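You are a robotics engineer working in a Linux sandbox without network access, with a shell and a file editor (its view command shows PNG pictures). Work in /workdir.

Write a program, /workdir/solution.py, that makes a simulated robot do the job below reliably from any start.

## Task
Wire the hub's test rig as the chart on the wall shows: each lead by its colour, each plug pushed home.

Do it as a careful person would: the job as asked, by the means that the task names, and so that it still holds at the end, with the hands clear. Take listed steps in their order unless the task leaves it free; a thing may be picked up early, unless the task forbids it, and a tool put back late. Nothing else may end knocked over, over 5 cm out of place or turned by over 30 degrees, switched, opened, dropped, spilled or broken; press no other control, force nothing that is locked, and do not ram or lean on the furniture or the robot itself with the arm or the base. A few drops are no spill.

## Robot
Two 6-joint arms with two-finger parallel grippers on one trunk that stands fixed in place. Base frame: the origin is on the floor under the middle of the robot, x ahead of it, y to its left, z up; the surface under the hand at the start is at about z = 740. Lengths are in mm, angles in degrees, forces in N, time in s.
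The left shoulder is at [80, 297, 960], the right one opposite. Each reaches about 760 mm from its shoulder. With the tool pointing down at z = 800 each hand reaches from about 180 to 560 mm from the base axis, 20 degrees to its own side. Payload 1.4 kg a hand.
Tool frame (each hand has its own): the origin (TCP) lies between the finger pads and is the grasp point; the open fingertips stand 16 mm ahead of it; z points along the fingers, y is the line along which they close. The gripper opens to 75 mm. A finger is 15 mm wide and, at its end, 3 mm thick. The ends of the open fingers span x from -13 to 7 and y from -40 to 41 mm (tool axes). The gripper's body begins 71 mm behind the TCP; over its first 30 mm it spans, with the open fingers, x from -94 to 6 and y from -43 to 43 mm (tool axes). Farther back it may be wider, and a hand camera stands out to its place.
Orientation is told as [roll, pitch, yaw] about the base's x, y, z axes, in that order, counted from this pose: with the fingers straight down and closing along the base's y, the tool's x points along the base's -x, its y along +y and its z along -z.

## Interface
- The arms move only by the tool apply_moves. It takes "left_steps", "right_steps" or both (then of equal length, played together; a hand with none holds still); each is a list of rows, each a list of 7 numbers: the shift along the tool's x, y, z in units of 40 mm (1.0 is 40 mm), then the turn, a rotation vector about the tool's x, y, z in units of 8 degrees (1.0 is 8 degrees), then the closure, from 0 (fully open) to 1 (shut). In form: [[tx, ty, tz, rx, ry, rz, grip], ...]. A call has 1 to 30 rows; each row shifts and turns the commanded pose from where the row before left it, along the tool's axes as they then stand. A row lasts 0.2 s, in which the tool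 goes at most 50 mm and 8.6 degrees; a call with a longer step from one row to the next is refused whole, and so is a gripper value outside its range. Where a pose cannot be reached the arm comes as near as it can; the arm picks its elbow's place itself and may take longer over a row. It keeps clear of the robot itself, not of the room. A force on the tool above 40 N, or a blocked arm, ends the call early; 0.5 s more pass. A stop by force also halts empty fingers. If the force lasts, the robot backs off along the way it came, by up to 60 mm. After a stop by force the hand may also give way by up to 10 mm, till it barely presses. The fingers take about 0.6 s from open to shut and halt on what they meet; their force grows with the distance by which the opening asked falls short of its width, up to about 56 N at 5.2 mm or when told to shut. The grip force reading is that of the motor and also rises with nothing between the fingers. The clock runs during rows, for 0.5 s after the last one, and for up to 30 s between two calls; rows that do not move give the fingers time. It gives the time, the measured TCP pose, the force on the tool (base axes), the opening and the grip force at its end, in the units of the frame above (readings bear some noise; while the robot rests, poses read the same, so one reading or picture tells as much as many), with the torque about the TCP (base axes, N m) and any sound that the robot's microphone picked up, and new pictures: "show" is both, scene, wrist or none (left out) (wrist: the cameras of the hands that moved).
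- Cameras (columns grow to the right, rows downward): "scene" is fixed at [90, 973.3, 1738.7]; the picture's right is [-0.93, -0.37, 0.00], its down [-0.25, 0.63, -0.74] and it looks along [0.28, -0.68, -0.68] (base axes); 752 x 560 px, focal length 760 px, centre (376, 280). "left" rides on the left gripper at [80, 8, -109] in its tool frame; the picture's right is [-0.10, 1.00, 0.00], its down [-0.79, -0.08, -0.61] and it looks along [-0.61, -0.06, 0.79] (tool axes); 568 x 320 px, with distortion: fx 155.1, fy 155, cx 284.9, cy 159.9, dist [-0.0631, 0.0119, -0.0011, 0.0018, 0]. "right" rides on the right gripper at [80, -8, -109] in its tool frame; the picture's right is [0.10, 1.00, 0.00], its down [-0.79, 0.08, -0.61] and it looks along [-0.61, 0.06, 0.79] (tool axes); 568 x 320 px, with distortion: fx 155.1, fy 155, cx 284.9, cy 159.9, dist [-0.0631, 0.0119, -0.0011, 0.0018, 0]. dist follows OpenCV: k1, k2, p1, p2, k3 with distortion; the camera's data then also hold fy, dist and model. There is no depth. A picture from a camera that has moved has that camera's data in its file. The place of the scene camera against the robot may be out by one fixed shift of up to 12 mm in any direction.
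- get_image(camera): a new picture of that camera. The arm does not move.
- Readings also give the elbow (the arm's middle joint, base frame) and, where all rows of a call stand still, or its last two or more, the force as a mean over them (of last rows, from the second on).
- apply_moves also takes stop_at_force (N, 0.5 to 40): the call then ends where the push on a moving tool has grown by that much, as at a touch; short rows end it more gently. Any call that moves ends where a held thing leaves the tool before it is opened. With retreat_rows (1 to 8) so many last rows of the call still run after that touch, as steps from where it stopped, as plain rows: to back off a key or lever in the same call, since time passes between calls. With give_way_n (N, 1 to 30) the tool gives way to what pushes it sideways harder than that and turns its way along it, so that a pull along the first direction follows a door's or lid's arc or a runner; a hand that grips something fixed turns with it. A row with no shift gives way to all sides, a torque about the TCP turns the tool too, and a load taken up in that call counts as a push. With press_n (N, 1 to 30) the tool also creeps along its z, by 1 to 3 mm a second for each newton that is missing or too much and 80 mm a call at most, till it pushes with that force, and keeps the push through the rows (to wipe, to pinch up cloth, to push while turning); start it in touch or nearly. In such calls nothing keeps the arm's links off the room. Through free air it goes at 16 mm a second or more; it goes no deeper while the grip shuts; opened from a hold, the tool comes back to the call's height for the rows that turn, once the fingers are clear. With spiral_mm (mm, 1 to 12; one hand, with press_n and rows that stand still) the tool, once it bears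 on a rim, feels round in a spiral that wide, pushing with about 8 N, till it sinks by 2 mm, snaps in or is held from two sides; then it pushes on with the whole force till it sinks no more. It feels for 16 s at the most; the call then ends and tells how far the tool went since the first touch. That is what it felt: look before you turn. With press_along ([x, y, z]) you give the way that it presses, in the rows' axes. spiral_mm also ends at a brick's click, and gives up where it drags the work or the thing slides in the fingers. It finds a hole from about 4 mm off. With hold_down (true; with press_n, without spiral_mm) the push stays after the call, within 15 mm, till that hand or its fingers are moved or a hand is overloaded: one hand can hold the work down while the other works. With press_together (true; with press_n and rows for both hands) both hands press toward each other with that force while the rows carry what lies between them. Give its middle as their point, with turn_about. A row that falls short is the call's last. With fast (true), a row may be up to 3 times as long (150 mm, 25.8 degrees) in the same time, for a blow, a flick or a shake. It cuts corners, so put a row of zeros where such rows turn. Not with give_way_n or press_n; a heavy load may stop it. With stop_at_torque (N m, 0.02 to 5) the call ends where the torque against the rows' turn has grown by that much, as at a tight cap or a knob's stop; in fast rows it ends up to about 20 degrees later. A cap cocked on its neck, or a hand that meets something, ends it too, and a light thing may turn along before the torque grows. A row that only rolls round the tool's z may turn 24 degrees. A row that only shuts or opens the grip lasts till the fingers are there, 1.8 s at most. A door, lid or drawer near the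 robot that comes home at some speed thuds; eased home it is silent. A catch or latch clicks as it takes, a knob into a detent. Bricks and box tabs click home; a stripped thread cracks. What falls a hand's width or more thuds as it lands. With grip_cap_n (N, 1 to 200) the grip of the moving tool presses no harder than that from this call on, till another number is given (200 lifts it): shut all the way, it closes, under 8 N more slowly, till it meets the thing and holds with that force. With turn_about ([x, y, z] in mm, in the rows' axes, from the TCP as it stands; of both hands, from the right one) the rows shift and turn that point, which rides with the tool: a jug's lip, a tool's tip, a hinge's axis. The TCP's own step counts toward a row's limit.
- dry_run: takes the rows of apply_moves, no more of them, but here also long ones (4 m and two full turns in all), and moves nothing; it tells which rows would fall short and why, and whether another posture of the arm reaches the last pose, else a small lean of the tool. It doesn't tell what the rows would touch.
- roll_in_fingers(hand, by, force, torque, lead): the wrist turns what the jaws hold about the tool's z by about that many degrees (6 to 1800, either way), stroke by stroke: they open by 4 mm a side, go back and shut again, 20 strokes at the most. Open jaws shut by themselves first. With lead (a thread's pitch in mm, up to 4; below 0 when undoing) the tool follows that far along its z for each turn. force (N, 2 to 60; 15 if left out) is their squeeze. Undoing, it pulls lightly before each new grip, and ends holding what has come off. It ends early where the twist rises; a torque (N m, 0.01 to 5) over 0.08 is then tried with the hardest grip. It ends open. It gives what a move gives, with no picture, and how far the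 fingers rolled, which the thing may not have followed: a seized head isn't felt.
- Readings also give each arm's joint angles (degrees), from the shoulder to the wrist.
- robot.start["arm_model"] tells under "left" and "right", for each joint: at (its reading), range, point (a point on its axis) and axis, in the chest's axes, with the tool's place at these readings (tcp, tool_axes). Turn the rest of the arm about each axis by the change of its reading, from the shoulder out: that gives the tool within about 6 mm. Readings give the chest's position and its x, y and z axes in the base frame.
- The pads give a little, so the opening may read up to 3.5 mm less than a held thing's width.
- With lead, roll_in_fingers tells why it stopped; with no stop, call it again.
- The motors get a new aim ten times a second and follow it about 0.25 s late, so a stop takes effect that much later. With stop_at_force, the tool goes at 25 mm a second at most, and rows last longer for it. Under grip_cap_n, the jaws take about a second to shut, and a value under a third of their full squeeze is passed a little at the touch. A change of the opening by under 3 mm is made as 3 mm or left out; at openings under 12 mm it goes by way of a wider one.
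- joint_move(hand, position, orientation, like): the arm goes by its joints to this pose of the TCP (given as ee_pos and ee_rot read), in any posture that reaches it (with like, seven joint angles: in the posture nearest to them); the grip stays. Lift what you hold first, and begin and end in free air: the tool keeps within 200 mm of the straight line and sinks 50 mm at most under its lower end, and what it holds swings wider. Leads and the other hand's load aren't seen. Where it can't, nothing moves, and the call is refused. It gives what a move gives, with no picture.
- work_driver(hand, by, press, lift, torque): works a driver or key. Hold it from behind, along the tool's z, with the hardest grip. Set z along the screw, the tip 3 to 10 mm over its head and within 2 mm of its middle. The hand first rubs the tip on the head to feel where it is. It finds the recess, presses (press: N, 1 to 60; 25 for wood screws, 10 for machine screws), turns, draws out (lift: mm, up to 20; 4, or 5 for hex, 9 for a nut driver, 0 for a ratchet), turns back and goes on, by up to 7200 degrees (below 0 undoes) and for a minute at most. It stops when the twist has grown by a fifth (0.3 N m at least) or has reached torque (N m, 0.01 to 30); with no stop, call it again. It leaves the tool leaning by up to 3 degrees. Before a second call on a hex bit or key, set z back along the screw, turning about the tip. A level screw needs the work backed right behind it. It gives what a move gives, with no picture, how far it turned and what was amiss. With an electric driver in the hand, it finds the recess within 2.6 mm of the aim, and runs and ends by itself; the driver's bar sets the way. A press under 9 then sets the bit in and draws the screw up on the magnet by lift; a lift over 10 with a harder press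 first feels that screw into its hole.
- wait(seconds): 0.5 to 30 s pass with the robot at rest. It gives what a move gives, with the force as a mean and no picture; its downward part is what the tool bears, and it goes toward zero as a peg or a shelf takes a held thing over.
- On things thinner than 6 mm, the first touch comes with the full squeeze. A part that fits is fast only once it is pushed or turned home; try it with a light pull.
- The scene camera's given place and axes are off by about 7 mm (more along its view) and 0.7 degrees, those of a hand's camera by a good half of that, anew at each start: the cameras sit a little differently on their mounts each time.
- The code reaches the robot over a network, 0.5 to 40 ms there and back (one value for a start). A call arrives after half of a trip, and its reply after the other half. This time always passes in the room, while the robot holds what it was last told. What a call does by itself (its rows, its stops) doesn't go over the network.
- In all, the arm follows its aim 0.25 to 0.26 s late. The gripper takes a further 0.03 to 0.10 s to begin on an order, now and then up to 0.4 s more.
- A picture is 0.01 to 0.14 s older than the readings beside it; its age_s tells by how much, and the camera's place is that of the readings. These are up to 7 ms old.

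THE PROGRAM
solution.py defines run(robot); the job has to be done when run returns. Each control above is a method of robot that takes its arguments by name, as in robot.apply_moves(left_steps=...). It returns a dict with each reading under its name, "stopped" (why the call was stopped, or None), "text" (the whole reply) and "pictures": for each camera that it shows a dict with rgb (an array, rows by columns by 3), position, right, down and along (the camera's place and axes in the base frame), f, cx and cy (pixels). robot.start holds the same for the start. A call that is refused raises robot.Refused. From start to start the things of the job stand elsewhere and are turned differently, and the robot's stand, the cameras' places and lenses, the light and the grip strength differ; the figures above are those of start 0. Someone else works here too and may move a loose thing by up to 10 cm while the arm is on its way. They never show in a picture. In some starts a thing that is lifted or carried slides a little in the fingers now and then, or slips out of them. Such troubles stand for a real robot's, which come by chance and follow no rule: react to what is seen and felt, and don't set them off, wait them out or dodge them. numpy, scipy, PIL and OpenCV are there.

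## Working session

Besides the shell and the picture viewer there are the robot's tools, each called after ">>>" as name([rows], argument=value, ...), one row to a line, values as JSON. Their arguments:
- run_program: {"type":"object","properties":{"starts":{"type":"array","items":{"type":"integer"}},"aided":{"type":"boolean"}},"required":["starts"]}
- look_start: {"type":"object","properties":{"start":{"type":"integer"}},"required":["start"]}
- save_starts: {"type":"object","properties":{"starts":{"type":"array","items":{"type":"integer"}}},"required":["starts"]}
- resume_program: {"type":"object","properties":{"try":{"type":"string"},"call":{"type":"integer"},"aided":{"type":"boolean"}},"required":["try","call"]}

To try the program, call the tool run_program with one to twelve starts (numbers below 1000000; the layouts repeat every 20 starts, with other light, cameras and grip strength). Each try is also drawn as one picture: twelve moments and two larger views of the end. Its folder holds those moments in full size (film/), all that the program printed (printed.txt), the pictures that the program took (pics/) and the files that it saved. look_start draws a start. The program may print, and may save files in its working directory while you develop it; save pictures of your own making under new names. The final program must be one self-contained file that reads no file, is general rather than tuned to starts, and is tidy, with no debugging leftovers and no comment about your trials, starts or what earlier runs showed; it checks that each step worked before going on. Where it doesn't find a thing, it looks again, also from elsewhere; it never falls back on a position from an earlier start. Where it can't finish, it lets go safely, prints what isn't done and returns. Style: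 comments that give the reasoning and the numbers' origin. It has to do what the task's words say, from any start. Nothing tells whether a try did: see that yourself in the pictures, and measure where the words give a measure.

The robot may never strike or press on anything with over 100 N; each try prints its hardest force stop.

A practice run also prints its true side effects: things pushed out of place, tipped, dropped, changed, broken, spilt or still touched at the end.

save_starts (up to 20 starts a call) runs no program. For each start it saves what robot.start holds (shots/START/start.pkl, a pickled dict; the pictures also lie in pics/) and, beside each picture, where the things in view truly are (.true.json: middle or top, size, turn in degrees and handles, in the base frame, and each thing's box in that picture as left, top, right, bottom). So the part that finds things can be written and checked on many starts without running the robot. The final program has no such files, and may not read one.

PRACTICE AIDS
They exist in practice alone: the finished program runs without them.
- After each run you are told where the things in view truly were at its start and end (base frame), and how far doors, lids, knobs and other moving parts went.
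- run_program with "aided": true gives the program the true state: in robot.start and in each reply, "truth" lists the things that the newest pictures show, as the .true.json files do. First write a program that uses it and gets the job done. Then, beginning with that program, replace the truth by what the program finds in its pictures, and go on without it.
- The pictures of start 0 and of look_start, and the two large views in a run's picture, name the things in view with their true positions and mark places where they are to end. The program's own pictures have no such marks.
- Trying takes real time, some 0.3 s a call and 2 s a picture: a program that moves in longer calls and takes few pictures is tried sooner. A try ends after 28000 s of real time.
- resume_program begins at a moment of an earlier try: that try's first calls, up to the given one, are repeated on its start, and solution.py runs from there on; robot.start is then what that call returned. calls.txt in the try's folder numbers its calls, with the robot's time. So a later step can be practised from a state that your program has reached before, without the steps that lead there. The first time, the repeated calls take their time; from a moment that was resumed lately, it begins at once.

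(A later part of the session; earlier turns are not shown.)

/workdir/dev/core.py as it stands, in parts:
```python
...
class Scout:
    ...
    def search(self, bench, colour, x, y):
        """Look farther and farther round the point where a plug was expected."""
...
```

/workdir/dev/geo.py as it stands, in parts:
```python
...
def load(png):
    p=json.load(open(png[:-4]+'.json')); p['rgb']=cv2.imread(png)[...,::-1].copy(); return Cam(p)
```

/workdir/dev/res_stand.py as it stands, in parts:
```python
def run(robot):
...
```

```bash
cd /workdir; grep -v "^[0-9]* \(over\|down\|miss\|short\)" runs/041_start151/out.txt | cut -c1-220 | head -120
```

```text
9 RIG right (360 60 930) 14 [491.54 278.76 787.4 ]
26 fingers [ -0.01   0.21   0.6    2.63  -0.67   3.6   -1.83  -0.95  -2.35   0.35   0.44  -0.44 -17.53   4.    -0.53   0.03   0.99  -0.17] (True True True True True True True True)
28 CHART {'red': ('hub 1', 'tester C'), 'green': ('hub 2', 'tester A'), 'purple': ('hub 4', 'tester B'), 'blue': ('hub 3', 'tester D'), 'orange': ('network LAN', 'computer LAN'), 'grey': ('computer USB', 'hub HOST'), 'wh
45 fingers [ -0.28   0.42   0.46   4.     0.61  -1.61   1.18  -1.47  -9.99   0.38   0.52  -0.14 -16.4    1.89  -2.96   0.03   1.12  -0.61] (True True True True True True True True)
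45 spots red ()
45 spots green ((0.91 [-212. -490.   13.]) (0.90 [-205. -545.  -19.]))
45 spots purple ((0.87 [ -51. -650.  -11.]) (0.67 [ -47. -616.   -5.]) (0.32 [ -94. -604.  142.]))
45 spots blue ((0.97 [ -85. -713.  -16.]) (0.94 [ -75. -674.  -14.]))
45 spots orange ((0.86 [-120. -104.    0.]) (0.79 [-106. -131.    4.]) (0.64 [-209. -101.   20.]) (0.46 [-256. -119. -159.]))
45 spots grey ((0.73 [ -72. -220.    1.]) (0.66 [ -73. -180.    2.]))
45 spots white ((0.98 [ -58. -281.  -11.]) (0.94 [ -66. -321.  -12.]))
45 spots black ((0.75 [-110.  -47.   19.]) (0.71 [-178.  -87. -140.]) (0.64 [-155.  -61. -164.]))
49 spots green ((0.98 [-210. -490.   13.]) (0.97 [-204. -545.  -19.]))
49 SIGHT hub 2 (([-211.48 -490.46   13.65] 6.40 5) ([-204.85 -543.99  -17.66] 7.00 5)) truth ((wide (266.00 -207.00 744.00) 13.00 90) (narrow (272.00 -254.00 743.00) -18.00 90))
49 free [0.08 0.11 0.13] -0.25 2.31 0.27
49 GRASP right (-13.20 -20 False) 1.12 
55 shut True 15.10 0.47
55 ASIDE [-200.   -408.46   13.65] True True
62 spots green ((0.99 [-205. -542.  -16.]) (0.97 [-197. -409.   12.]))
62 SIGHT hub 2 (([-197.86 -408.87   14.24] 6.01 5) ([-204.67 -542.88  -15.86] 8.00 5)) truth ((wide (280.00 -126.00 744.00) 13.00 90) (narrow (272.00 -254.00 744.00) -17.00 90))
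62 free [ 0.89 -0.21 -0.22] -1.72 -0.29 -1.17
64 GRASP right (-56 -20 False) 1.45 
72 shut True 1.40 -0.14
72 ASIDE [-170.   -392.     14.24] True True
79 spots green ((0.97 [-169. -392.   12.]) (0.35 [-201. -555.  -52.]))
81 spots green ((0.99 [-205. -545.  -30.]) (0.98 [-209. -602.  -34.]) (0.97 [-169. -392.   12.]))
85 spots green ((0.98 [-204. -546.  -28.]) (0.97 [-169. -392.   16.]) (0.69 [-256. -304.   72.]))
89 spots green ((0.98 [-169. -393.   12.]) (0.40 [-223. -530.  134.]))
89 spots red ((0.37 [   8. -353.   31.]))
89 spots blue ((0.88 [ -87. -710.  -18.]) (0.71 [ -76. -673.  -18.]) (0.71 [-182. -683.  166.]) (0.65 [-207. -633.  164.]))
89 spots orange ((0.85 [-214. -108. -179.]) (0.80 [-238. -161. -164.]) (0.61 [-203. -111. -171.]) (0.59 [-111. -142.  -10.]))
89 spots black ((0.63 [-184.  -92. -142.]) (0.60 [-203.  -97. -154.]) (0.57 [-132.  -70. -125.]))
89 SIGHT hub 2 (([-169.9  -392.65   13.3 ] 6.02 5)) truth ((wide (308.00 -109.00 744.00) 13.00 90) (narrow (273.00 -252.00 744.00) -28.00 90))
89 free [0.34 0.13 0.27] -0.99 1.87 -1.34
89 GRASP right (-13.20 -5 False) 1.10 
95 shut True 14.80 -0.67
95 ASIDE [-110.  -392.    13.3] True True
102 spots green ((0.98 [-108. -390.   12.]))
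104 spots green ((0.97 [-108. -390.   12.]) (0.94 [-229. -492. -129.]) (0.94 [-191. -400.   85.]) (0.70 [-205. -472. -108.]))
108 spots green ((0.98 [-207. -549.  -49.]) (0.93 [-109. -390.   15.]) (0.59 [-162. -397.   34.]) (0.57 [-133. -342.   66.]))
112 spots green ((0.98 [-108. -390.   12.]))
112 spots purple ((0.84 [ -53. -649.  -11.]) (0.76 [ -51. -627.  -28.]) (0.70 [-142. -633.  172.]))
112 spots grey ((0.73 [ -72. -222.    3.]) (0.71 [ -76. -182.    5.]) (0.69 [-187. -189. -179.]) (0.54 [-126. -190.   -4.]))
112 spots white ((0.98 [ -57. -280.   -9.]) (0.98 [ -65. -319.   -9.]))
112 SIGHT hub 2 (([-108.94 -390.13   13.48] 6.29 5)) truth ((wide (369.00 -107.00 744.00) 13.00 89) (narrow (274.00 -251.00 744.00) -49.00 90))
112 free [-0.14  0.26  0.6 ] -0.40 3.20 -2.35
112 GRASP right (-13.20 40.00 False) 0.09 
118 shut True 14.80 0.13
118 TRY hub_2 wide 0
122 slid [ 0.26 -0.22  2.57 -0.04 -5.69  0.53] 3.34
123 pull [ 0.    0.   -0.06]
125 touch [ 0.37 -0.13  0.5 ] rot [-0.06  0.98 -0.34] F [-2.6 -0.3  2.1] 14.80 
127 probe [ 0.93  0.03 -1.03] rot [-0.13  1.1  -0.36] F [-4.9 -1.8 -0.3] 14.80 
129 push [ 5.39 -0.05 -6.9 ] rot [-0.59  3.01 -0.32] F [ 0.1  0.9 -2.3] 14.80 
129 FAILED hub 2 3 14.80
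130 withdraw 6 [-0.76  0.2  -1.87] 14.80 
130 ASIDE [ -80. -356.    0.] False True
137 spots green ((0.95 [ -74. -389.  -58.]))
139 spots green ((0.95 [ -75. -389.  -59.]))
150 spots green ((0.93 [ -75. -388.  -59.]) (0.21 [-207. -399.  130.]) (0.14 [-227. -331. -185.]))
150 spots purple ((0.89 [ -51. -649.  -11.]) (0.59 [ -97. -603.  146.]) (0.55 [ -49. -627.  -28.]) (0.48 [-157. -598.  169.]))
150 spots blue ((0.95 [ -86. -712.  -19.]) (0.86 [ -75. -674.  -18.]) (0.71 [-169. -686.  164.]))
150 spots grey ((0.71 [-223. -189. -179.]) (0.69 [ -71. -219.    5.]) (0.65 [ -73. -180.    3.]))
150 spots white ((0.99 [ -65. -320.  -11.]) (0.99 [ -57. -281.  -10.]))
150 SIGHT hub 2 (([ -77.83 -388.31  -61.01] 8.30 10)) truth ((wide (406.00 -90.00 748.00) -61.00 90) (narrow (274.00 -234.00 746.00) 242.00 90))
154 LIFT (-68 10 False 1.30 [-122.85 -341.63  -19.01]) (9)
160 shut True 1.10 -1.57
160 LAND ([-110.  -374.5    0. ]) [-174.72 -393.12  -30.57]
173 spots green ((0.64 [-110. -377.   15.]))
175 spots green ((0.64 [-110. -377.   14.]) (0.62 [-168. -508.  -89.]) (0.53 [-180. -380.   96.]) (0.44 [-174. -376.  161.]))
179 spots green ((0.65 [-105. -380.  -22.]) (0.60 [-181. -373.   94.]))
183 spots green ((0.64 [-114. -375.   16.]))
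183 spots purple ((0.81 [ -53. -649.  -12.]) (0.73 [ -55. -626.  -28.]) (0.73 [-135. -634.  171.]) (0.67 [-149. -599.  170.]))
183 spots white ((0.99 [ -66. -319.  -10.]) (0.99 [ -56. -280.   -9.]))
183 SIGHT hub 2 (([-114.4  -379.21    5.5 ] 10.88 5)) truth ((wide (368.00 -93.00 749.00) -30.00 90) (narrow (346.00 -99.00 746.00) 1.00 90))
183 free [-2.25 -1.6  -2.56] 1.20 -40.83 11.43
185 GRASP right (-80 -5 False) 1.40 askew
193 shut True 1.80 -0.90
193 ASIDE [-116.64 -380.81    2.94] True False
200 spots green ((0.68 [-114. -377.   13.]) (0.60 [-180. -379.  166.]))
200 spots purple ((0.82 [ -53. -649.  -11.]) (0.70 [-149. -633.  174.]) (0.68 [ -51. -628.  -30.]) (0.53 [ -96. -602.  146.]))
200 spots white ((0.99 [ -65. -319.   -9.]) (0.99 [ -57. -280.   -9.]))
200 SIGHT hub 2 (([-112.45 -382.24    2.9 ] 10.87 6) ([-178.63 -380.1   173.26] 10.08 7)) truth ((wide (368.00 -94.00 748.00) -30.00 90) (narrow (348.00 -99.00 746.00) 12.00 90))
200 free [ 0.77 -0.48 -0.81] -0.25 -7.77 3.61
200 GRASP right (-13.20 40.00 False) 1.11 
205 light 14.80
206 halt right (right hand out of reach, approached as far as the arm can: row 6 (row 6: the arm would meet the robot's body; short by 5.0 mm and 1.0 degrees))
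209 shut True 13.70 0.07
213 spots green ((0.62 [-178. -379.  166.]) (0.60 [-116. -375.   19.]) (0.56 [-189. -384. -181.]))
213 spots purple ((0.85 [ -53. -648.  -12.]) (0.69 [-167. -629.  171.]) (0.62 [ -74. -612.  -11.]) (0.49 [ -47. -628.  -27.]))
213 spots white ((0.98 [ -63. -320.  -10.]) (0.98 [ -56. -280.   -9.]))
213 SIGHT hub 2 (([-114.23 -379.28    9.01] 10.67 8) ([-180.93 -384.55  178.63] 10.86 7)) truth ((wide (367.00 -93.00 749.00) -19.00 90) (narrow (346.00 -100.00 746.00) 23.00 90))
213 free [ 1.41 -0.84 -5.04] 1.51 -29.07 5.22
215 GRASP right (-104 -20 False) 1.52 askew
223 shut True 1.40 0.42
223 ASIDE [-167.43 -355.26    3.97] True True
230 spots green ((0.68 [-166. -357.   14.]))
232 spots green ((0.68 [-166. -357.   13.]) (0.54 [-240. -363.   98.]) (0.50 [-238. -358.  168.]))
240 spots green ((0.67 [-161. -360.    9.]) (0.54 [-240. -363.   98.]) (0.53 [-238. -358.  168.]))
240 spots purple ((0.95 [ -53. -648.   -9.]) (0.88 [ -48. -618.  -10.]) (0.56 [-236. -577.  171.]) (0.51 [-211. -624.  174.]))
240 spots blue ((0.97 [ -86. -712.  -19.]) (0.91 [ -75. -674.  -18.]) (0.67 [-203. -676.  162.]) (0.47 [-179. -687.  171.]))
240 spots orange ((0.80 [-207. -103.   20.]) (0.73 [-106. -134.   -0.]) (0.72 [-122.  -95.   13.]) (0.65 [-252. -120. -159.]))
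240 spots grey ((0.72 [ -75. -181.    3.]) (0.56 [ -72. -220.    3.]) (0.53 [-263. -197. -166.]) (0.44 [-224. -188. -179.]))
240 spots white ((0.99 [ -58. -281.  -11.]) (0.99 [ -66. -321.  -12.]))
240 spots black ((0.65 [-182.  -90. -142.]) (0.60 [-109.  -44.   35.]) (0.54 [-214. -104. -149.]) (0.40 [-200. -124. -126.]))
240 SIGHT hub 2 (([-161.01 -362.43   -2.11] 10.25 18)) truth ((wide (316.00 -73.00 748.00) -37.00 90) (narrow (295.00 -78.00 746.00) 17.00 90))
244 LIFT (-13.20 -5 False 2.75 [-174.21 -361.95   -2.11]) (24)
250 shut True 10.40 -1.05
250 LAND ([-110.  -382.5    0. ]) [-121.81 -382.5   -30.83]
255 SOUND apply_moves 'thud'
262 spots green ((0.97 [-110. -383.   -5.]) (0.96 [-124. -442.  -18.]))
262 spots purple ((0.82 [ -53. -648.  -11.]) (0.73 [ -54. -626.  -28.]) (0.71 [-140. -633.  172.]))
262 spots grey ((0.78 [ -75. -181.    5.]) (0.68 [-185. -189. -180.]) (0.58 [-127. -190.   -2.]) (0.54 [ -73. -221.    5.]))
262 spots white ((0.99 [ -65. -319.  -10.]) (0.99 [ -57. -280.   -9.]))
262 SIGHT hub 2 (([-114.35 -382.07   -2.97] 6.87 5) ([-127.24 -440.02  -15.55] 9.95 5)) truth ((wide (363.00 -96.00 749.00) -5.00 90) (narrow (350.00 -150.00 746.00) -4.00 90))
262 free [ 0.3  -0.61 -0.81] -0.68 -4.88 -0.92
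264 GRASP right (-44 10 False) 1.16 
270 shut True 0.40 -1.24
270 ASIDE [ -80.   -368.     -2.97] True True
277 spots green ((0.96 [ -78. -364.    5.]) (0.95 [-122. -442.  -25.]))
```

View /workdir/runs/041_start151/film.png

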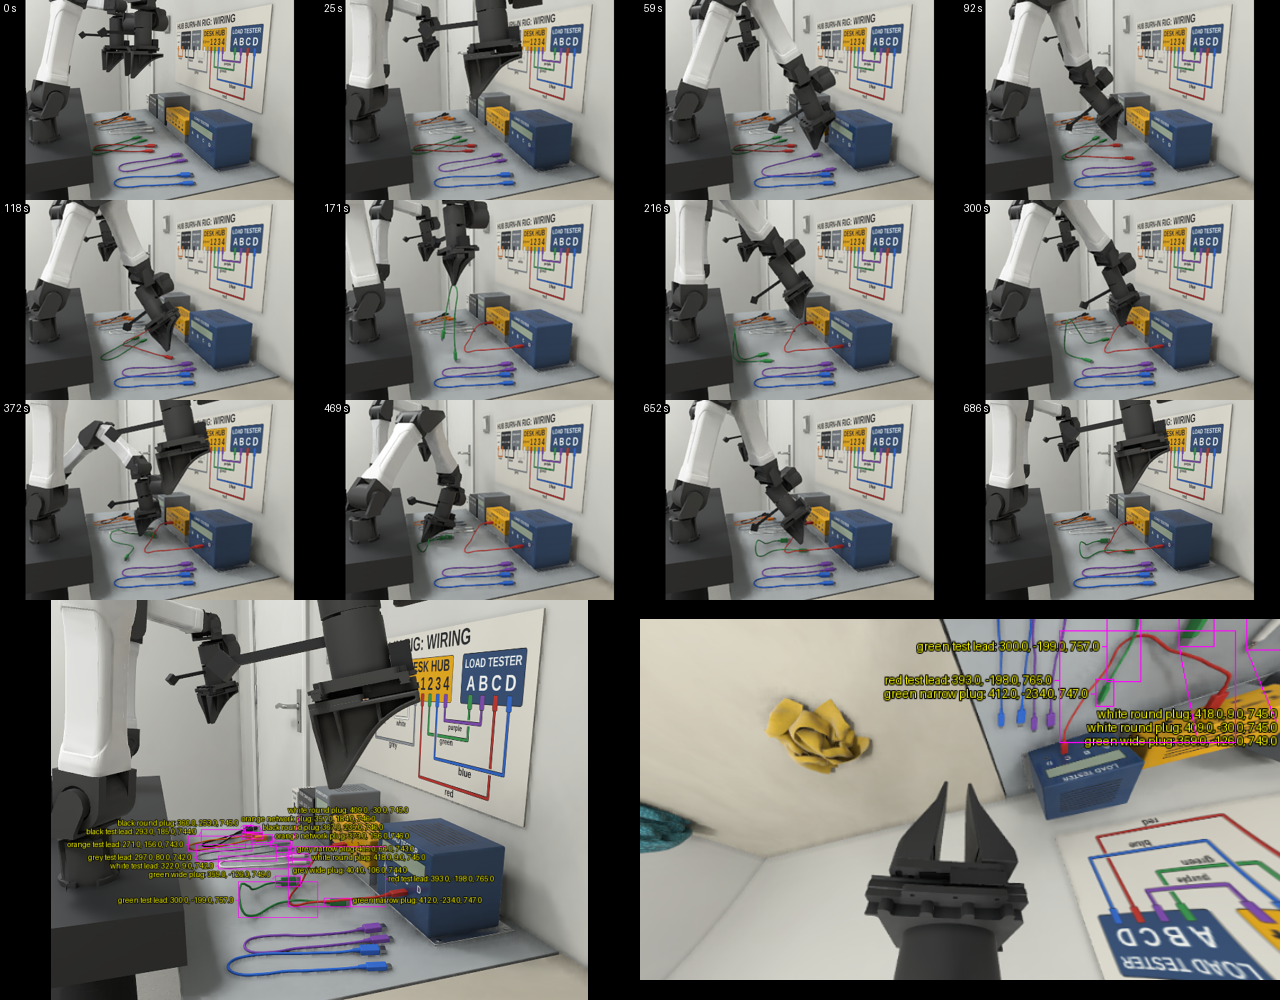

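```bash
cd /workdir && grep -v "^[0-9]* \(over\|down\|miss\|short\|spots\)" runs/041_start151/out.txt | cut -c1-230 | sed -n '62,130p'
```

```text
270 ASIDE [ -80.   -368.     -2.97] True True
277 SIGHT hub 2 (([ -83.54 -364.98    4.46] 6.44 20) ([-124.8  -439.63  -22.88] 10.17 5)) truth ((wide (395.00 -79.00 748.00) -15.00 90) (narrow (352.00 -148.00 746.00) 10.00 90))
277 free [0.47 0.56 0.04] -0.74 4.72 -0.85
277 GRASP right (-13.20 40.00 False) 0.11 
286 light 7.60
289 shut True 7.60 3.35
289 ASIDE [-110.   -344.      4.46] True True
296 SIGHT hub 2 (([-117.78 -359.67    2.29] 6.89 5) ([-125.57 -439.54  -23.32] 9.89 5)) truth ((wide (360.00 -74.00 749.00) 0.00 90) (narrow (352.00 -148.00 746.00) 118.00 90))
296 free [ 0.28  0.01 -0.24] -0.66 0.32 -0.13
296 GRASP right (-13.20 25 False) 1.08 
302 shut True 7.60 -0.71
302 ASIDE [ -80.   -368.      2.29] True True
313 SIGHT tester A (([-125.85 -440.14  -31.81] 9.73 7) ([ -91.06 -371.25   -4.6 ] 6.66 17)) truth ((wide (387.00 -83.00 748.00) -7.00 90) (narrow (353.00 -146.00 746.00) -19.00 90))
313 free [0.91 0.55 0.61] -1.50 7.44 0.14
313 GRASP right (-13.20 40.00 False) 0.41 
323 shut True 5.80 -0.46
323 ASIDE [ -80.   -510.14  -20.  ] False True
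330 SIGHT tester A (([ -83.42 -515.55  -26.15] 6.88 8) ([-117.75 -412.56  -11.06] 6.13 5)) truth ((wide (360.00 -124.00 749.00) -11.00 90) (narrow (395.00 -223.00 747.00) -26.00 90))
332 LIFT (-188 10 False 0.58 [-211.47 -525.44   54.94]) (27 27)
338 shut True 0.00 -0.98
338 LAND ([-104.6  -581.16   -7.54] [-170.   -494.5     7.54]) [-223.6  -634.05  -30.57]
355 SIGHT tester A (([ -83.45 -515.53  -26.32] 6.71 8) ([-117.91 -412.52  -11.16] 6.18 5)) truth ((wide (360.00 -124.00 749.00) -11.00 90) (narrow (395.00 -223.00 747.00) -26.00 90))
355 free [ 0.1  -0.29 -0.72] -0.49 -4.84 -0.98
355 GRASP right (-13.20 40.00 False) 0.06 
365 shut True 5.80 0.21
365 ASIDE [ -95. -593.  -20.] False True
372 SIGHT tester A (([ -95.59 -592.79  -49.54] 6.78 12) ([-116.61 -408.29   -8.19] 7.29 5)) truth ((wide (360.00 -125.00 749.00) -7.00 90) (narrow (386.00 -296.00 747.00) -49.00 90))
372 free [ 0.18 -0.03 -0.93] -0.76 -5.03 -1.54
372 GRASP right (-13.20 40.00 False) 0.00 
378 shut True 5.80 -0.46
378 ASIDE [ -65. -521.  -20.] False True
```

```bash
cd /workdir && cat dev/picl.py dev/picv.py dev/full.py; ls runs/041_start151 runs/041_start151/film
```

```text
# picl.py run from to : list of the pictures of an unlogged run, with call number and camera place
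from data import *
run=sys.argv[1]
calls=[l.split() for l in open(f'/workdir/runs/{run}/calls.txt')]
ns=[(int(c[0]),float(c[1])) for c in calls if c[3]=='get_image']
out=[]
for k,((n,t),f) in enumerate(zip(ns,files(run))):
    if int(sys.argv[2])<=n<=int(sys.argv[3]):
        p=json.load(open(f[:-3]+'json')); out.append('%d%s(%d,%d,%d)'%(n,'L' if 'left' in f else 'R',*p['position']))
print(' '.join(out))
# picv.py run scale cols n... : pictures of an unlogged run by call number
from data import *
run=sys.argv[1]; sc=float(sys.argv[2])
calls=[l.split() for l in open(f'/workdir/runs/{run}/calls.txt')]
ns=[int(c[0]) for c in calls if c[3]=='get_image']; F=files(run); ims=[]
for n in map(int,sys.argv[4:]):
    k=int(np.searchsorted(ns,n)); rgb=cv2.imread(F[k])[...,::-1].astype(np.float32)
    ims.append(label(cv2.resize(np.clip(rgb*150/np.percentile(rgb.mean(2),80),0,255)[::-1,::-1][50:,50:-50],None,fx=sc,fy=sc,interpolation=cv2.INTER_CUBIC),f'{ns[k]}'))
save('a',grid(ims,int(sys.argv[3])))
from data import *
# full.py batch scale cols start:n[:tag] ... : whole hand pictures, upright
sc=float(sys.argv[2]); ims=[]
for a in sys.argv[4:]:
    s,n,*t=a.split(':'); run=f'{sys.argv[1]}_start{s}'
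    if '-' in n: V=views(run,t[0].split(',') if t else None,*map(int,n.split('-')))
    else: V=views(run,t[0].split(',') if t else None,int(n),int(n)+30)[:1]
    ims+=[label(cv2.resize(np.clip(v.rgb*150/np.percentile(v.grey,80),0,255)[::-1,::-1][70:,70:-70],None,fx=sc,fy=sc,interpolation=cv2.INTER_CUBIC),f'{s}:{v.n} {v.tag}') for v in V]
save('a',grid(ims,int(sys.argv[3])))
runs/041_start151:
calls.txt
film
film.png
notes.pkl
out.txt
pics
printed.txt
solution.py

runs/041_start151/film:
00_0s.png
01_25s.png
02_59s.png
03_92s.png
04_118s.png
05_171s.png
06_216s.png
07_300s.png
08_372s.png
09_469s.png
10_652s.png
11_686s.png
```

```bash
cd /workdir && ls runs | cut -d_ -f1 | uniq -c | tail -14 | tr '\n' ';'; cat dev/story.py; cat src/40_plugs.py | head -90
```

```text
     12 021;     12 022;      1 024;     12 029;     12 030;     12 031;      1 033;      1 034;      1 035;     12 036;     12 037;     12 038;      1 039;      1 041;import sys,re
# story.py batch start... : one line for each step
def short(x): return x.replace('computer','pc').replace('tester','t').replace('network','net').replace('supply','sup').replace(' ','')
for s in sys.argv[2:]:
    print('==',s); line=''
    for l in open(f'/workdir/runs/{sys.argv[1]}_start{s}/out.txt'):
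        w=l.split()
        if len(w)<2: continue
        n,t=w[0],w[1]; r=l.split(None,2)[2].strip() if len(w)>2 else ''
        nums=lambda x: ','.join(str(round(float(a))) for a in x.split())
        if t=='SIGHT':
            if line: print(line)
            m=re.match(r'(.*?) \(\(\[(.*?)\]',r); k=r.split('truth')[0].count('['); line=f"{n} {short(m[1])}{'/'*(k-1)} ({nums(m[2])})"
        elif t=='GRASP':
            m=re.findall(r'-?[\d.]+',r); line+=f" {r[0].upper()}"+('' if (m[0],m[1])==('-13.20','40.00') and 'False' in r else f"[{float(m[0]):.0f}/{float(m[1]):.0f}{'r' if 'True' in r else ''}]")+(f" c{float(m[2]):.1f}" if float(m[2])>.5 else '')+('~' if 'askew' in r else '')
        elif t=='shut': line+=' HIGH' if 'False' in r else f" g{float(w[3]):.1f}"+(f'h{float(w[4]):.0f}' if float(w[4])>2 else '')
        elif t=='ROOM': line+=f" ROOM:{w[2]}{float(w[3]):.0f}"
        elif t=='touch': line+=' t'
        elif t=='probe': line+='p'
        elif t=='push': line+='P'+('!' if 'snap' in r else '')
        elif t=='DONE': line+=f" DONE@{float(w[-1]):.0f}"
        elif t=='FAILED': line+=f" {'CAUGHT' if 'caught' in r else 'FAIL'}(g{float(w[-1]):.1f})"
        elif t=='ASIDE': line+=f" >({nums(re.search(r'\[(.*?)\]',r)[1])})"+('' if w[-2]=='True' else '^')+('' if w[-1]=='True' else '?')
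        elif t=='halt': line+=f" <{n} {r[r.find("hand)")+6:][:22]}>" if 'reach' not in r else f' <{n} reach>'
        elif t=='PULL': line+=f'\n{n} PULL {short(r)}'
        elif t=='LIFT': line+=f'\n{n} LIFT {r}'
        elif t=='LAND': line+=f' LAND {r}'
        elif t=='last': line+='L'
        elif t in('WRING','HANGS','CORNERS'): line+=f' {t}{w[2] if len(w)>2 else ""}'
        elif t=='END': line+=f' END {r}'
        elif t=='withdraw': line+=f' w{w[2]}'
        elif t=='NO': line+=' NOGRASP'
        elif t=='NOT': line+=f' | {n} NOTFOUND {w[3]}'
        elif t=='AGAIN': line=line.rstrip('P')+('.' if w[-2]=='False' and float(w[-1])<1.5 else f' | {n} AGAIN {short(r)} ')
        elif t=='SOUND' and 'snap' not in r: line+=f' [{n} {r[-28:]}]'
        elif t=='INSPECT':
            m=re.match(r'(.*?) \[(.*?)\] \[(.*?)\]',r); e=sorted(map(float,m[2].split()))[-2:]
            if e and sum(e)/len(e)>.72: line+=f' | {n} GONE {m[1]}'
        elif t=='CAP' or 'Traceback' in l: line+=' '+t
    print(line)
# ----------------------------------------------------------------- the plugs
# A plug's frame has its origin in the middle of the shoulder where the metal
# tip leaves the body, x towards the tip and z up as the plug lies.


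class Plug:
    """One make of plug, as measured in the pictures and with the fingers.

    Body and tip are (length, width, height), and the cone that takes the cord is
    (length, widest, narrowest). `reads` is the opening of a full grip on the body.
    """

    def __init__(self, body, tip, cone, reads, round_=False):
        self.body, self.tip, self.cone, self.reads, self.round = body, tip, cone, reads, round_
        length, wide, narrow = cone
        self.parts = [prism(0, tip[0], tip[1:], tip[1:], round_),
                      prism(-body[0], 0, body[1:], body[1:], round_),
                      prism(-body[0] - length, -body[0], (narrow, narrow), (wide, wide), True)]

    def on_side(self, reads):
        return Plug(*[(length, height, width) for length, width, height in (self.body, self.tip)], self.cone, reads)


def prism(back, front, back_size, front_size, round_):
    """The faces of a box or cone along x, as quadrilaterals with their outward normals."""
    if round_:
        angles = np.arange(10) * np.pi / 5
        ring = 0.51 * np.c_[np.cos(angles), np.sin(angles)]
    else:
        ring = 0.5 * np.array([(1, 1), (-1, 1), (-1, -1), (1, -1)])
    n = len(ring)
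    a, b = np.c_[np.full(n, back), ring * back_size], np.c_[np.full(n, front), ring * front_size]
    faces = [(a[k], a[(k + 1) % n], b[(k + 1) % n], b[k]) for k in range(n)]
    for k in range(n // 2 - 1):
        corners = [k, k + 1, n - 2 - k, n - 1 - k]
        faces += [b[corners], a[corners[::-1]]]
    faces = np.array(faces)
    normals = np.cross(faces[:, 2] - faces[:, 0], faces[:, 3] - faces[:, 1])
    return faces, normals / np.linalg.norm(normals, axis=1, keepdims=True)


PLUGS = {
    "wide": Plug((25.5, 15.6, 7.6), (7.7, 12, 4.5), (12, 7.5, 4.2), 14.75),
    "narrow": Plug((25.5, 12.2, 6.3), (4.8, 8.3, 2.6), (12, 6.3, 4.2), 11.25),
    "round": Plug((25.7, 9.6, 9.6), (8, 4.6, 4.6), (12, 7.5, 4.2), 8.65, True),
    "network": Plug((25.5, 13.7, 11.8), (10.4, 12.4, 7.2), (12, 7.5, 4.2), 12.85),
}
ON_SIDE = {kind: PLUGS[kind].on_side(reads) for kind, reads in (("wide", 7.55), ("narrow", 5.85), ("network", 11.05))}


def edge_ramps(corners, pixels):
    """For polygons (..., corner, 2), clockwise on the screen: how much of each pixel lies within each edge."""
    along = np.roll(corners, -1, axis=-2) - corners
    inward = np.stack([along[..., 1], -along[..., 0]], -1) / (np.linalg.norm(along, axis=-1, keepdims=True) + 1e-9)
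    depth = inward.astype(np.float32) @ pixels.T - (inward * corners).sum(-1, keepdims=True).astype(np.float32)
    return np.clip(depth + 0.5, 0, 1)


class Patch:
    """The part of a picture round a plug, and how well a pose of the plug explains it.

    The plug is drawn as layers whose colours are left free (so light and
    reflections need not be known); the best colours follow by least squares.
    """

    def __init__(self, view, plug, T, margin=6):
        self.view = view
        outline = view.project(carry(T, np.concatenate([faces.reshape(-1, 3) for faces, _ in plug.parts])))
        self.low = np.maximum(np.floor(outline.min(0)).astype(int) - margin, 0)
        high = np.minimum(np.ceil(outline.max(0)).astype(int) + margin + 1, view.grey.shape[::-1])
        self.usable = bool(np.all(high - self.low > 2 * margin) and np.all(high - self.low < 200))
        if not self.usable:
            return
        self.shape = tuple((high - self.low)[::-1])
        self.pixels = np.stack(np.meshgrid(*map(np.arange, self.shape[::-1])), -1).reshape(-1, 2).astype(np.float32)
        self.image = blur(view.rgb[self.low[1]:high[1], self.low[0]:high[0]], 0.5).reshape(-1, 3)
        self.fingers = np.zeros(len(self.pixels), np.float32)
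        for piece in finger_pieces(view.gap, 4):
            hull = cv2.convexHull(view.project(carry(view.tool, piece)).astype(np.float32), clockwise=True)[:, 0]
            self.fingers = np.maximum(self.fingers, edge_ramps(hull - self.low, self.pixels).min(0))
        cover = 1 - self.layers(plug, T)[:, :, -1]
        distance = cv2.distanceTransform((cover < 0.5).astype(np.uint8), cv2.DIST_L2, 3).ravel()
        hidden = cv2.dilate(self.fingers.reshape(self.shape), np.ones((3, 3))).ravel()
        self.used = np.flatnonzero((distance <= margin) & (hidden < 0.5))
        self.usable = len(self.used) > 100
        self.weight = np.ones(len(self.used), np.float32)
        self.place = (self.pixels[self.used] - self.pixels[self.used].mean(0)) / 20 if self.usable else None

    def layers(self, plug, T):
        """Cover and shading of tip, body and cone, and what is left of the background."""
```

```bash
cd /workdir && cat > dev/sides.py <<'EOF'
import sys,re,glob,subprocess
# episodes of plugs found on their side: per run and lead
col={'hub1':'red','tC':'red','hub2':'green','tA':'green','hub4':'purple','tB':'purple','hub3':'blue','tD':'blue','netLAN':'orange','pcLAN':'orange','pcUSB':'grey','hubHOST':'grey','sup5V':'white','hub5V':'white','pc12V':'black','sup12V':'black'}
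for b in sys.argv[1:]:
    ss=[d.split('start')[1] for d in sorted(glob.glob(f'runs/{b}_start*'))]
    txt=subprocess.run(['python3','dev/story.py',b,*ss],capture_output=True,text=True).stdout
    for blk in txt.split('== ')[1:]:
        s,*lines=blk.split('\n'); steps={}; sides={}
        for l in lines:
            w=l.split()
            if len(w)<2: continue
            c=col.get(w[1].rstrip('/'))
            if not c: continue
            steps[c]=steps.get(c,0)+1
            g=re.findall(r' g([\d.]+)',l)
            if g and c not in('white','black'):
                x=float(g[0])
                if 5<x<8.3 or (c=='orange' and 10.3<x<11.8): sides.setdefault(c,[]).append(w[1]+('W' if 'WRING' in l else ''))
        end=re.search(r'END (\d+) ([\d.]+)',blk)
        if sides or not end or end[1]!='16' or max(steps.values())>7: print(b,s,end and (end[1],end[2]),{c:(steps[c],' '.join(v)) for c,v in sides.items()},{c:n for c,n in steps.items() if n>7})
EOF
python3 dev/sides.py 029 030 031 036 037
```

```text
Traceback (most recent call last):
  File "/workdir/dev/sides.py", line 20, in <module>
    if sides or not end or end[1]!='16' or max(steps.values())>7: print(b,s,end and (end[1],end[2]),{c:(steps[c],' '.join(v)) for c,v in sides.items()},{c:n for c,n in steps.items() if n>7})
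                                           ~~~^^^^^^^^^^^^^^^^
ValueError: max() iterable argument is empty
```

```bash
cd /workdir && sed -i 's/max(steps.values())>7/max(steps.values(),default=0)>7/' dev/sides.py && python3 dev/sides.py 029 030 031 036 037; python3 dev/story.py 037 128 2>&1 | tail -3
```

```text
030 44 ('16', '1403.70') {} {'blue': 8, 'black': 11}
030 47 ('16', '1595.50') {} {'red': 10}
030 48 ('16', '993.50') {} {'purple': 13}
030 51 ('16', '1445.50') {'green': (13, 'tA/ tA/ hub2 hub2')} {'green': 13, 'black': 10}
030 53 ('16', '1013.00') {'orange': (3, 'netLAN/')} {'black': 10}
030 55 ('16', '1011.20') {} {'black': 10}
030 59 ('16', '1083.20') {} {'white': 10}
030 77 ('12', '1514.10') {'blue': (15, 'tD tD tD')} {'blue': 15, 'purple': 16}
031 56 ('16', '1109.60') {'grey': (3, 'pcUSB')} {'white': 9, 'black': 8}
031 64 ('16', '1184.70') {} {'purple': 10}
031 68 ('16', '1535.30') {'red': (11, 'tC tC tC tC tC tC')} {'red': 11}
031 71 ('15', '2130.50') {'green': (40, 'tA tA tA tA tA tA tA tA tA tA tA tA tA tA tA tA tA tA tA tA tA tA tA tA')} {'green': 40}
031 73 ('16', '1620.50') {'orange': (4, 'netLAN/')} {'grey': 9}
031 79 ('16', '2231.40') {'grey': (46, 'pcUSB/ hubHOST/ hubHOST/ hubHOST/ hubHOST hubHOST hubHOST hubHOST hubHOST hubHOST hubHOST hubHOST hubHOST hubHOST hubHOST')} {'grey': 46}
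031 97 ('16', '1419.50') {'blue': (15, 'hub3/ hub3/')} {'blue': 15}
036 100 ('1', '255.00') {'grey': (8, 'hubHOSTW')} {'grey': 8}
036 101 ('1', '245.50') {} {}
036 102 ('0', '330.90') {} {'grey': 8}
036 103 ('1', '291.20') {'red': (10, 'hub1')} {'red': 10}
036 104 ('1', '234.50') {} {}
036 105 ('1', '267.30') {} {}
036 106 ('1', '292.80') {} {}
036 107 ('1', '255.60') {} {'red': 10}
036 108 ('1', '277.70') {} {'grey': 11}
036 109 ('1', '278.50') {'red': (7, 'tCW tCW')} {}
036 110 ('1', '250.20') {} {'grey': 8}
036 111 ('1', '315.50') {} {}
037 128 ('16', '1152.70') {} {'purple': 12}
037 129 ('15', '2262.10') {'grey': (39, 'hubHOST/ pcUSBW pcUSB pcUSB pcUSB pcUSB pcUSB pcUSB pcUSB pcUSB')} {'grey': 39}
037 130 ('16', '1037.50') {} {'black': 8}
037 131 ('16', '1443.40') {'green': (18, 'tA/ tA/')} {'green': 18}
037 133 ('16', '872.90') {'orange': (3, 'netLAN/')} {}
037 135 ('16', '1130.90') {} {'white': 9}
037 136 ('16', '1023.50') {'grey': (3, 'pcUSB/')} {}
037 139 ('16', '1343.20') {} {'white': 13}
692 sup12V/ (-27,-115,0) L[-56/10] c1.2 g1.6 >(-110,-137,0)
715 sup12V/ (-111,-148,-22) L g8.2 tpP! DONE@872
737 pc12V (-71,-72,46) L g8.6 tpP! DONE@900................ END 16 1152.70
```

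```bash
cd /workdir && python3 -c "
import pickle;s=pickle.load(open('shots/151/start.pkl','rb'));print(s['arm_model']['right']['range'],s['arm_model']['right']['at'])"; cat src/45_bench.py; sed -n 1,75p src/20_rig.py; cat dev/res_twist.py
```

```text
[[-148.0, 173.0], [-88.0, 118.0], [0.0, 0.0], [2.0, 175.0], [-88.0, 88.0], [2.0, 178.0], [-118.0, 118.0]] [30.14, 13.82, 0.0, 85.05, 79.66, 89.28, 29.99]
# ------------------------------------------------- finding plugs on the bench

MAP_X, MAP_Y = np.arange(-4.0, -300, -1), np.arange(50.0, -745, -1)   # the bench as a map, 1 mm to the pixel


def hand_mask(view):
    """Which pixels the hand hides: the fingers, and all beyond them up to the gripper's body."""
    mask = np.zeros(view.grey.shape, np.uint8)
    body = np.array([(x, y, z) for x in (-94, 8) for y in (-52, 52) for z in (-69, -90)], float)
    for piece in finger_pieces(view.gap, 4) + [body]:
        cv2.fillConvexPoly(mask, cv2.convexHull(view.project(carry(view.tool, piece)).astype(np.int32)), 1)
    return cv2.dilate(mask, np.ones((7, 7))).astype(np.float32)


def from_above(view):
    """A picture laid on the map, as the logarithm of each colour over the bench's own, and a weight for each pixel.

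    Dividing by the bench takes out the light, the camera's colour cast and soft shadows.
    """
    X, Y = np.meshgrid(MAP_X, MAP_Y, indexing="ij")
    pixels = view.project(np.stack([X, Y, np.full_like(X, BENCH + 5)], -1))
    down, across = np.gradient(pixels, axis=0), np.gradient(pixels, axis=1)
    sharpness = np.abs(down[..., 0] * across[..., 1] - down[..., 1] * across[..., 0])
    seen = view.inside(pixels, 3) & (view.sample(hand_mask(view), pixels) < 0.1) & (sharpness > 0.05)
    if seen.sum() < 2000:
        return np.zeros((*X.shape, 3), np.float32), np.zeros(X.shape, np.float32)
    image = np.log(view.sample(view.rgb, pixels) + 4)
    small, bench = image[::3, ::3], np.median(image[seen], 0)
    for shade, tint in ((0.5, 0.08), (0.2, 0.05), (0.1, 0.04)):
        off = small - bench
        plain = (seen[::3, ::3] & (np.abs(off.mean(2)) < shade) & (off.std(2) < tint)).astype(np.float32)[..., None]
        bench = (blur(small * plain, 5) + 0.01 * bench) / (blur(plain, 5)[..., None] + 0.01)
    edge = np.minimum(cv2.distanceTransform(seen.astype(np.uint8), cv2.DIST_L2, 3) / 15, 1)
    return image - cv2.resize(bench, X.shape[::-1]), (edge ** 2 * np.minimum(sharpness, 1.5) ** 3).astype(np.float32)


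# The leads' colours as the map shows them (means over plug bodies).
COLOURS = {"orange": (0.21, -0.38, -1.27), "green": (-0.88, -0.08, -0.68), "red": (0.14, -1.0, -1.12),
           "purple": (-0.22, -0.70, 0.03), "blue": (-1.03, -0.44, 0.17)}


def ramp(value, none, full):
    return np.clip((value - none) / (full - none), 0, 1)


def colour_share(image, spread, colour):
    """For each pixel of a map, how much of it (0 to 1) a lead of this colour covers.

    `spread` is how far the three colours lay apart in the pictures. A cord
    that only one of them shows there fades in the map, but stays clear in that.
    """
    image = blur(image, 0.8)
    light, blueness = image.mean(2), image[..., 2] - image[..., 0]
    if colour in COLOURS:
        tint, wanted = (np.exp(c) / np.exp(c).mean(-1, keepdims=True) - 1 for c in (image, np.array(COLOURS[colour])))
        along = tint @ wanted / np.linalg.norm(wanted)
        likeness = along / (np.linalg.norm(tint, axis=2) + 1e-6)
        return ramp(along / np.linalg.norm(wanted), 0.15, 0.75) * ramp(likeness, 0.94, 0.975)
    neutral = ramp(image.std(2), 0.13, 0.07)
    if colour == "black":
        return ramp(light, -0.45, -1.0) * neutral
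    if colour == "white":   # brighter and a little warmer than the bench
        return ramp(light, -0.1, 0.15) * ramp(blueness, -0.01, -0.035) * neutral
    # Grey is as bright as the bench, and only 4 % bluer. So are the bench's edge and the rig's plate.
    neutral = cv2.erode(ramp(spread, 0.075, 0.05), np.ones((5, 5))) * (MAP_Y < 15) * (MAP_X[:, None] < -16)
    return ramp(blur(blueness, 1), 0.008, 0.032) * ramp(light, -0.9, -0.6) * neutral


# A "place" is how a thing lies on the bench: x, y and heading.

def place_of(T):
    return np.array([T[0, 3], T[1, 3], heading(T)])


def behind(place, distance):
    angle = np.radians(place[2])
    return place - distance * np.array([np.cos(angle), np.sin(angle), 0])


def moved(place, before, after):
    """Where a place comes to if it is carried along with a thing that goes from `before` to each of `after`."""
    after = np.reshape(after, (-1, 3))
    spin = after[:, 2] - before[2]
    there = after[:, 0] + 1j * after[:, 1] + complex(*(place - before)[:2]) * np.exp(1j * np.radians(spin))
    return np.c_[there.real, there.imag, (place[2] + spin + 180) % 360 - 180]


def on_map(places, points):
    """For each place, the map's pixels of these points (x, y) of the thing."""
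    x, y, angle = np.reshape(places, (-1, 3)).T[..., None]
    sin, cos = np.sin(np.radians(angle)), np.cos(np.radians(angle))
    along, across = np.transpose(points)
    return np.stack([MAP_Y[0] - y - sin * along - cos * across, MAP_X[0] - x - cos * along + sin * across], -1)


def mean_at(image, places, points):
    return View.sample(image, on_map(places, points)).mean(1)


def outline_score(share, plug, places):
    """How plug-like (1 at best) the map is at each place: coloured on body and cone, plain all round them."""
    length, half = plug.body[0], plug.body[1] / 2
    front, rear = np.linspace(-2, -length / 2, 4), np.linspace(-length / 2, 2 - length, 4)
    across, cone = np.linspace(-1, 1, 5), -length - np.arange(2, 18, 3)
    groups = [(grid(front, across * (half - 1.5)), True, 1.5), (grid(rear, across * (half - 1.5)), True, 1.5),
              (grid(cone, [-1, 1]), True, 1.5), (grid([4, 7, 10, 13], across * half), False, 1.5)]   # the metal tip
    for side in (1, -1):
        groups += [(grid(np.r_[front, rear], side * (half + np.array([4, 6]))), False, 0.7),
                   (grid(cone[1:4] - 1, side * np.array([6.5, 8])), False, 0.5)]
    wrong = sum(weight * np.abs(coloured - mean_at(share, places, points)) for points, coloured, weight in groups)
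    return 1 - wrong / 3


def spot_plugs(share, kinds):
    """Plug-like places on a map of one colour, best first, as (score, place)."""
    thick = blur(share, 4) * (MAP_X[:, None] > MAP_X[-25])
    peaks = np.argwhere((thick > 0.5) & (thick == cv2.dilate(thick, np.ones((9, 9)))))
    coarse = grid(np.arange(-10, 11, 2.5), np.arange(-10, 11, 2.5), np.arange(-180, 180, 10))
    coarse[:, :2] += 12.5 * np.c_[np.cos(np.radians(coarse[:, 2])), np.sin(np.radians(coarse[:, 2]))]
    fine = grid(*[np.linspace(-1, 1, 7)] * 3) * [2, 2, 7]
    spots = []
    for i, j in sorted(peaks, key=lambda p: -thick[p[0], p[1]])[:30]:
        for kind in kinds:
            best = np.array([MAP_X[i], MAP_Y[j], 0])
            for offsets in (coarse, fine, fine / 2):
                scores = outline_score(share, PLUGS[kind], best + offsets)
                best = best + offsets[scores.argmax()]
            if behind(best, 45)[0] < -12:   # or its cord would run into the rig
                spots.append((scores.max(), best))
    kept = []
    for score, place in sorted(spots, key=lambda spot: -spot[0]):
        if all(apart(behind(place, 12.5), behind(other, 12.5)) > 10 for _, other in kept):
            kept.append((score, place))
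    return kept


def apart(a, b):
    return np.hypot(a[0] - b[0], a[1] - b[1])


def trace(share, place):
    """The places of a plug's cord at 38, 44, 50... mm behind its shoulder, as far as the map shows it."""
    cord, bends = [behind(place, 38)], grid([0], [0], np.arange(-24, 25, 3))
    for k in range(26):
        shown = mean_at(share, cord[-1] + bends, grid([-5, -9, -13, -17], [0]))
        if k > 3 and shown.max() < 0.2:
            break
        cord.append(behind(cord[-1] + bends[np.argmax(shown - np.abs(bends[:, 2]) / 120)], 6))
    return cord


class Bench:
    """Pictures blended into one map, each counting most where it is sharpest."""

    def __init__(self):
        self.total = np.zeros((len(MAP_X), len(MAP_Y), 4), np.float32)
        self.weight = np.zeros(self.total.shape[:2], np.float32)
        self.shares = {}

    def add(self, views):
        for view in views:
            image, weight = from_above(view)
            self.total += np.dstack([image, blur(image, 0.8).var(2)]) * weight[..., None]
            self.weight += weight
        self.shares = {}
        return self

    def share(self, colour):
        if colour not in self.shares:
            mean = self.total / (self.weight[..., None] + 1e-9)
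            self.shares[colour] = colour_share(mean[..., :3], np.sqrt(mean[..., 3]), colour).astype(np.float32)
        return self.shares[colour]

    def whole(self, colour):
        """The share of one colour, with the gaps closed where other cords cross it."""
        others = np.max([self.share(other) for other in LEADS if other not in (colour, "grey")], 0)
        closed = cv2.morphologyEx(self.share(colour), cv2.MORPH_CLOSE, np.ones((13, 13)))
        return np.maximum(self.share(colour), np.minimum(closed, 2 * cv2.dilate(others, np.ones((7, 7)))))

    def shows(self, places):
        return View.sample(self.weight, on_map(places, [(0, 0), (-40, 0)])).min() > 0.02

    def clutter(self, plugs):
        """How much of each pixel leads cover, but for these plugs and their cords; unseen ones count as a third."""
        others = {colour: self.share(colour).copy() for colour in LEADS}
        for loose in plugs:
            for colour, share in others.items():
                half = 10 if colour == loose.colour else loose.plug.body[1] / 2 + 1
                body = on_map(loose.place, [(10, half), (10, -half), (-27, -half), (-40, -3), (-40, 3), (-27, half)])
                cv2.fillPoly(share, np.round(body).astype(np.int32), 0)
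                cord = np.round(on_map(loose.cord, [(0, 0)])).astype(np.int32)
                cv2.polylines(share, [cord], False, 0, 11 if colour == loose.colour else 3)
        return np.where(self.weight < 1e-3, np.float32(0.3), np.max(list(others.values()), 0))


def cord_length(sockets):
    """The length between the plugs of the cord that joins these two sockets, as measured on the maps."""
    return 358 if SOCKETS[sockets[0]][1] in ("wide", "narrow") else 314


def bight(sockets):
    """A map of how far (mm) each point lies within the bight of a lead that is plugged into these two sockets.

    The cord starts 37 mm from the front and sinks 42 mm to the bench; the wider the span, the more pointed it lies.
    """
    left, right = (SOCKETS[name][0] for name in sockets)
    half, cord = (right - left) / 2, cord_length(sockets)
    across = (MAP_Y + left + half) / half
    across = np.abs(across) if left > 50 else np.maximum(-across, 0)   # the strip by the bench's end is of no use
    taut = np.sqrt(max((cord / 2) ** 2 - half ** 2 - 42 ** 2, 0))   # how far out it would reach as a V
    depth = 37 + 0.95 * taut * (1 - across ** np.clip(200 / half, 1.7, 4))
    inside = ((-MAP_X[:, None] < depth) & (across <= 1)).astype(np.uint8)
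    return cv2.distanceTransform(inside, cv2.DIST_L2, 5) - cv2.distanceTransform(1 - inside, cv2.DIST_L2, 5)


def intrusion(bights, plug, places):
    """How far (mm) a plug at each place, or the fingers that take it, would reach into these bights."""
    beside = plug.body[1] / 2 + 12
    points = [(plug.tip[0], 0), (-13, beside), (-13, -beside), (-40, beside - 4), (-40, 4 - beside)]
    return View.sample(bights, on_map(places, points)).max(1)


# ------------------------------------------------------------------- the rig
# The rig's make: five boxes screwed to one plate, their fronts flush and all
# sockets in one row. The numbers were measured from close pictures (good to
# 0.2 mm); "s" is the distance to the right of the first socket, so y = -s.

BENCH_HEIGHT = 740.0   # over the floor, as the robot's description gives it
BENCH = -47.4   # the bench top lies this far under the row of sockets

SOCKETS = {     # name: (s, the kind of plug that it takes)
    "network LAN": (0, "network"), "computer LAN": (60, "network"),
    "computer 12 V": (96, "round"), "computer USB": (132, "wide"),
    "supply 12 V": (196, "round"), "supply 5 V": (236, "round"),
    "hub 5 V": (302, "round"), "hub HOST": (332, "narrow"),
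    "hub 1": (362, "wide"), "hub 2": (392, "wide"), "hub 3": (422, "wide"), "hub 4": (452, "wide"),
    "tester A": (533, "narrow"), "tester B": (569, "narrow"),
    "tester C": (605, "narrow"), "tester D": (641, "narrow"),
}
MOUTHS = {"network": (13.2, 9.4), "round": (6.2, 6.2), "wide": (13.0, 5.4), "narrow": (9.2, 3.4)}
FRONTS = [      # left, right, bottom, top, grey of the paint, grey of the print
    (-22, 24, -43, 38, 180, 35), (41, 152, -43, 49, 46, 200), (172, 260, -43, 78, 85, 205),
    (283.5, 470, -15, 39, 118, 35), (503, 669, -43, 79, 60, 205),
]
DISPLAYS = [(180.2, 254.0, 34.1, 57.9), (520.0, 653.5, 34.1, 57.9)]
LABELS = [      # text, middle (s, z), width, height
    ("NETWORK", 0.23, 31.46, 39.6, 5.7), ("LAN", 0.58, 17.61, 23.8, 8.6),
    ("TEST COMPUTER", 96.87, 41.47, 97.4, 8.4), ("LAN", 60.37, 17.63, 23.9, 8.7),
    ("12 V", 96.34, 17.84, 25.1, 8.7), ("USB", 131.98, 17.78, 24.3, 8.8),
    ("POWER SUPPLY", 217.45, 71.51, 78.0, 7.1), ("12 V", 196.28, 17.69, 25.1, 8.7),
    ("5 V", 236.11, 17.61, 23.3, 11.0), ("DESK HUB", 376.93, 31.52, 67.0, 9.3),
    ("5 V", 302.0, 17.64, 23.4, 10.9), ("HOST", 332.1, 17.64, 25.2, 6.5),
    ("1", 360.79, 17.6, 5.3, 10.9), ("2", 391.49, 17.71, 7.9, 10.9),
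    ("3", 421.54, 17.67, 7.7, 10.9), ("4", 451.59, 17.53, 9.1, 11.1),
    ("LOAD TESTER", 586.41, 71.49, 90.3, 9.5), ("A", 532.5, 17.42, 10.9, 11.2),
    ("B", 568.62, 17.67, 9.6, 10.9), ("C", 604.49, 17.71, 10.0, 11.0), ("D", 640.58, 17.66, 9.6, 10.8),
]
HUB = (15, -377, 20)   # the middle of what shows of the hub from above and before it
STRIP = (-70.0, 720.0, -60.0, 120.0)   # the part of the front plane that is looked at


def draw_front():
    """The rig's front as a grey drawing, 4 pixels to the mm."""
    image = np.full((int(4 * (STRIP[3] - STRIP[2])), int(4 * (STRIP[1] - STRIP[0]))), 120, np.float32)
    s = STRIP[0] + (np.arange(image.shape[1]) + 0.5) / 4
    z = STRIP[3] - (np.arange(image.shape[0]) + 0.5) / 4

    def paint(cover, grey):
        image[:] += np.clip(cover, 0, 1) * (grey - image)

    def box(left, right, bottom, top):
        across = np.clip(4 * np.minimum(s - left, right - s) + 0.5, 0, 1)
        return np.outer(np.clip(4 * np.minimum(z - bottom, top - z) + 0.5, 0, 1), across)

    for *edges, grey, _ in FRONTS:
        paint(box(*edges), grey)
    for left, right, bottom, top in DISPLAYS:
        paint(box(left - 1, right + 1, bottom - 1, top + 1), 35)
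        paint(box(left, right, bottom, top), 133)
    for at, kind in SOCKETS.values():
        for rim, grey in ((0.9, 105), (0, 35)):
            w, h = np.array(MOUTHS[kind]) / 2 + rim
            disc = 4 * (w - np.hypot(s - at, z[:, None])) + 0.5
            paint(disc if kind == "round" else box(at - w, at + w, -h, h), grey)
    font = ImageFont.load_default(100)
    for text, at, level, width, height in LABELS:
        sheet = Image.new("L", (1100, 160))
        ImageDraw.Draw(sheet).text((20, 10), text, 255, font, stroke_width=3)
        word = np.asarray(sheet.crop(sheet.getbbox()), np.float32) / 255
        u = ((s - at) / width + 0.5) * word.shape[1] + 9.5
        v = ((level - z) / height + 0.5) * word.shape[0] + 9.5
        cover = View.sample(blur(np.pad(word, 10), 2), np.stack(np.meshgrid(u, v), -1))
        paint(cover, next(f[5] for f in FRONTS if f[0] < at < f[1]))
    return image


def landmarks():

def twist(J, hand, grasp, way):
    colour = grasp.loose.colour
    (mate,) = J.seated.intersection(J.chart[colour])
    y0 = mouth_of(mate)[1, 3]
    hand.move(shift(z=30) @ hand.tool(hand.bound_for), step=30)
    for k, (x, y, z, roll, pitch, yaw) in enumerate(way + way[-2::-1]):
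        goal = pose(euler(roll, pitch, yaw), (x, y0 + y, z)) @ inverse(grasp.held)
        ok = hand.reaches(goal)
        if ok: hand.move(goal, step=30)
        if k == len(way) - 1: hand.pause(5)
        hand.go()
        if k in (3, len(way) - 1): J.robot.get_image(camera='scene')
        log('taut', ok, (hand.command - hand.told())[:3, 3], hand.gap(), truth(colour))

def run(robot):
    J = restore(robot, '031', 71, 347, {"hub 1", "tester C", "hub 2"}, {'green': [(-94, -590, -20)]})
    for way, roll in PLAN:
        plugs = J.sight('green', lambda l: 0)
        if truth('green')[1][1][2] < 745:
            log('FLAT'); break
        J.on_top = [plugs[0].place]; J.tried = []
        taken = J.pick_up(plugs[0], True)
        if not taken: continue
        hand, grasp = taken
        twist(J, hand, grasp, way)
        place, goal = J.best_place(hand, grasp, *J.staging_costs(hand, plugs[0]), roll, 0.7)
        log('ASIDE', place, roll)
        hand.lay_down(goal)
        J.expected['green'] = [place]
    else:
        J.sight('green', lambda l: 0)[0].examine()
    log('END')
def arc(r, *angles): return [(-90, -r * np.cos(np.radians(a)), r * np.sin(np.radians(a)), 0, 0, 0) for a in angles]
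OVER = arc(250, 10) + arc(310, 30, 60, 90) + [(-90, 160, 290, 0, 0, 30), (-90, 280, 190, 20, 0, 60), (-90, 340, 90, 40, 0, 80)]
PLAN = [(OVER, 55)]
```

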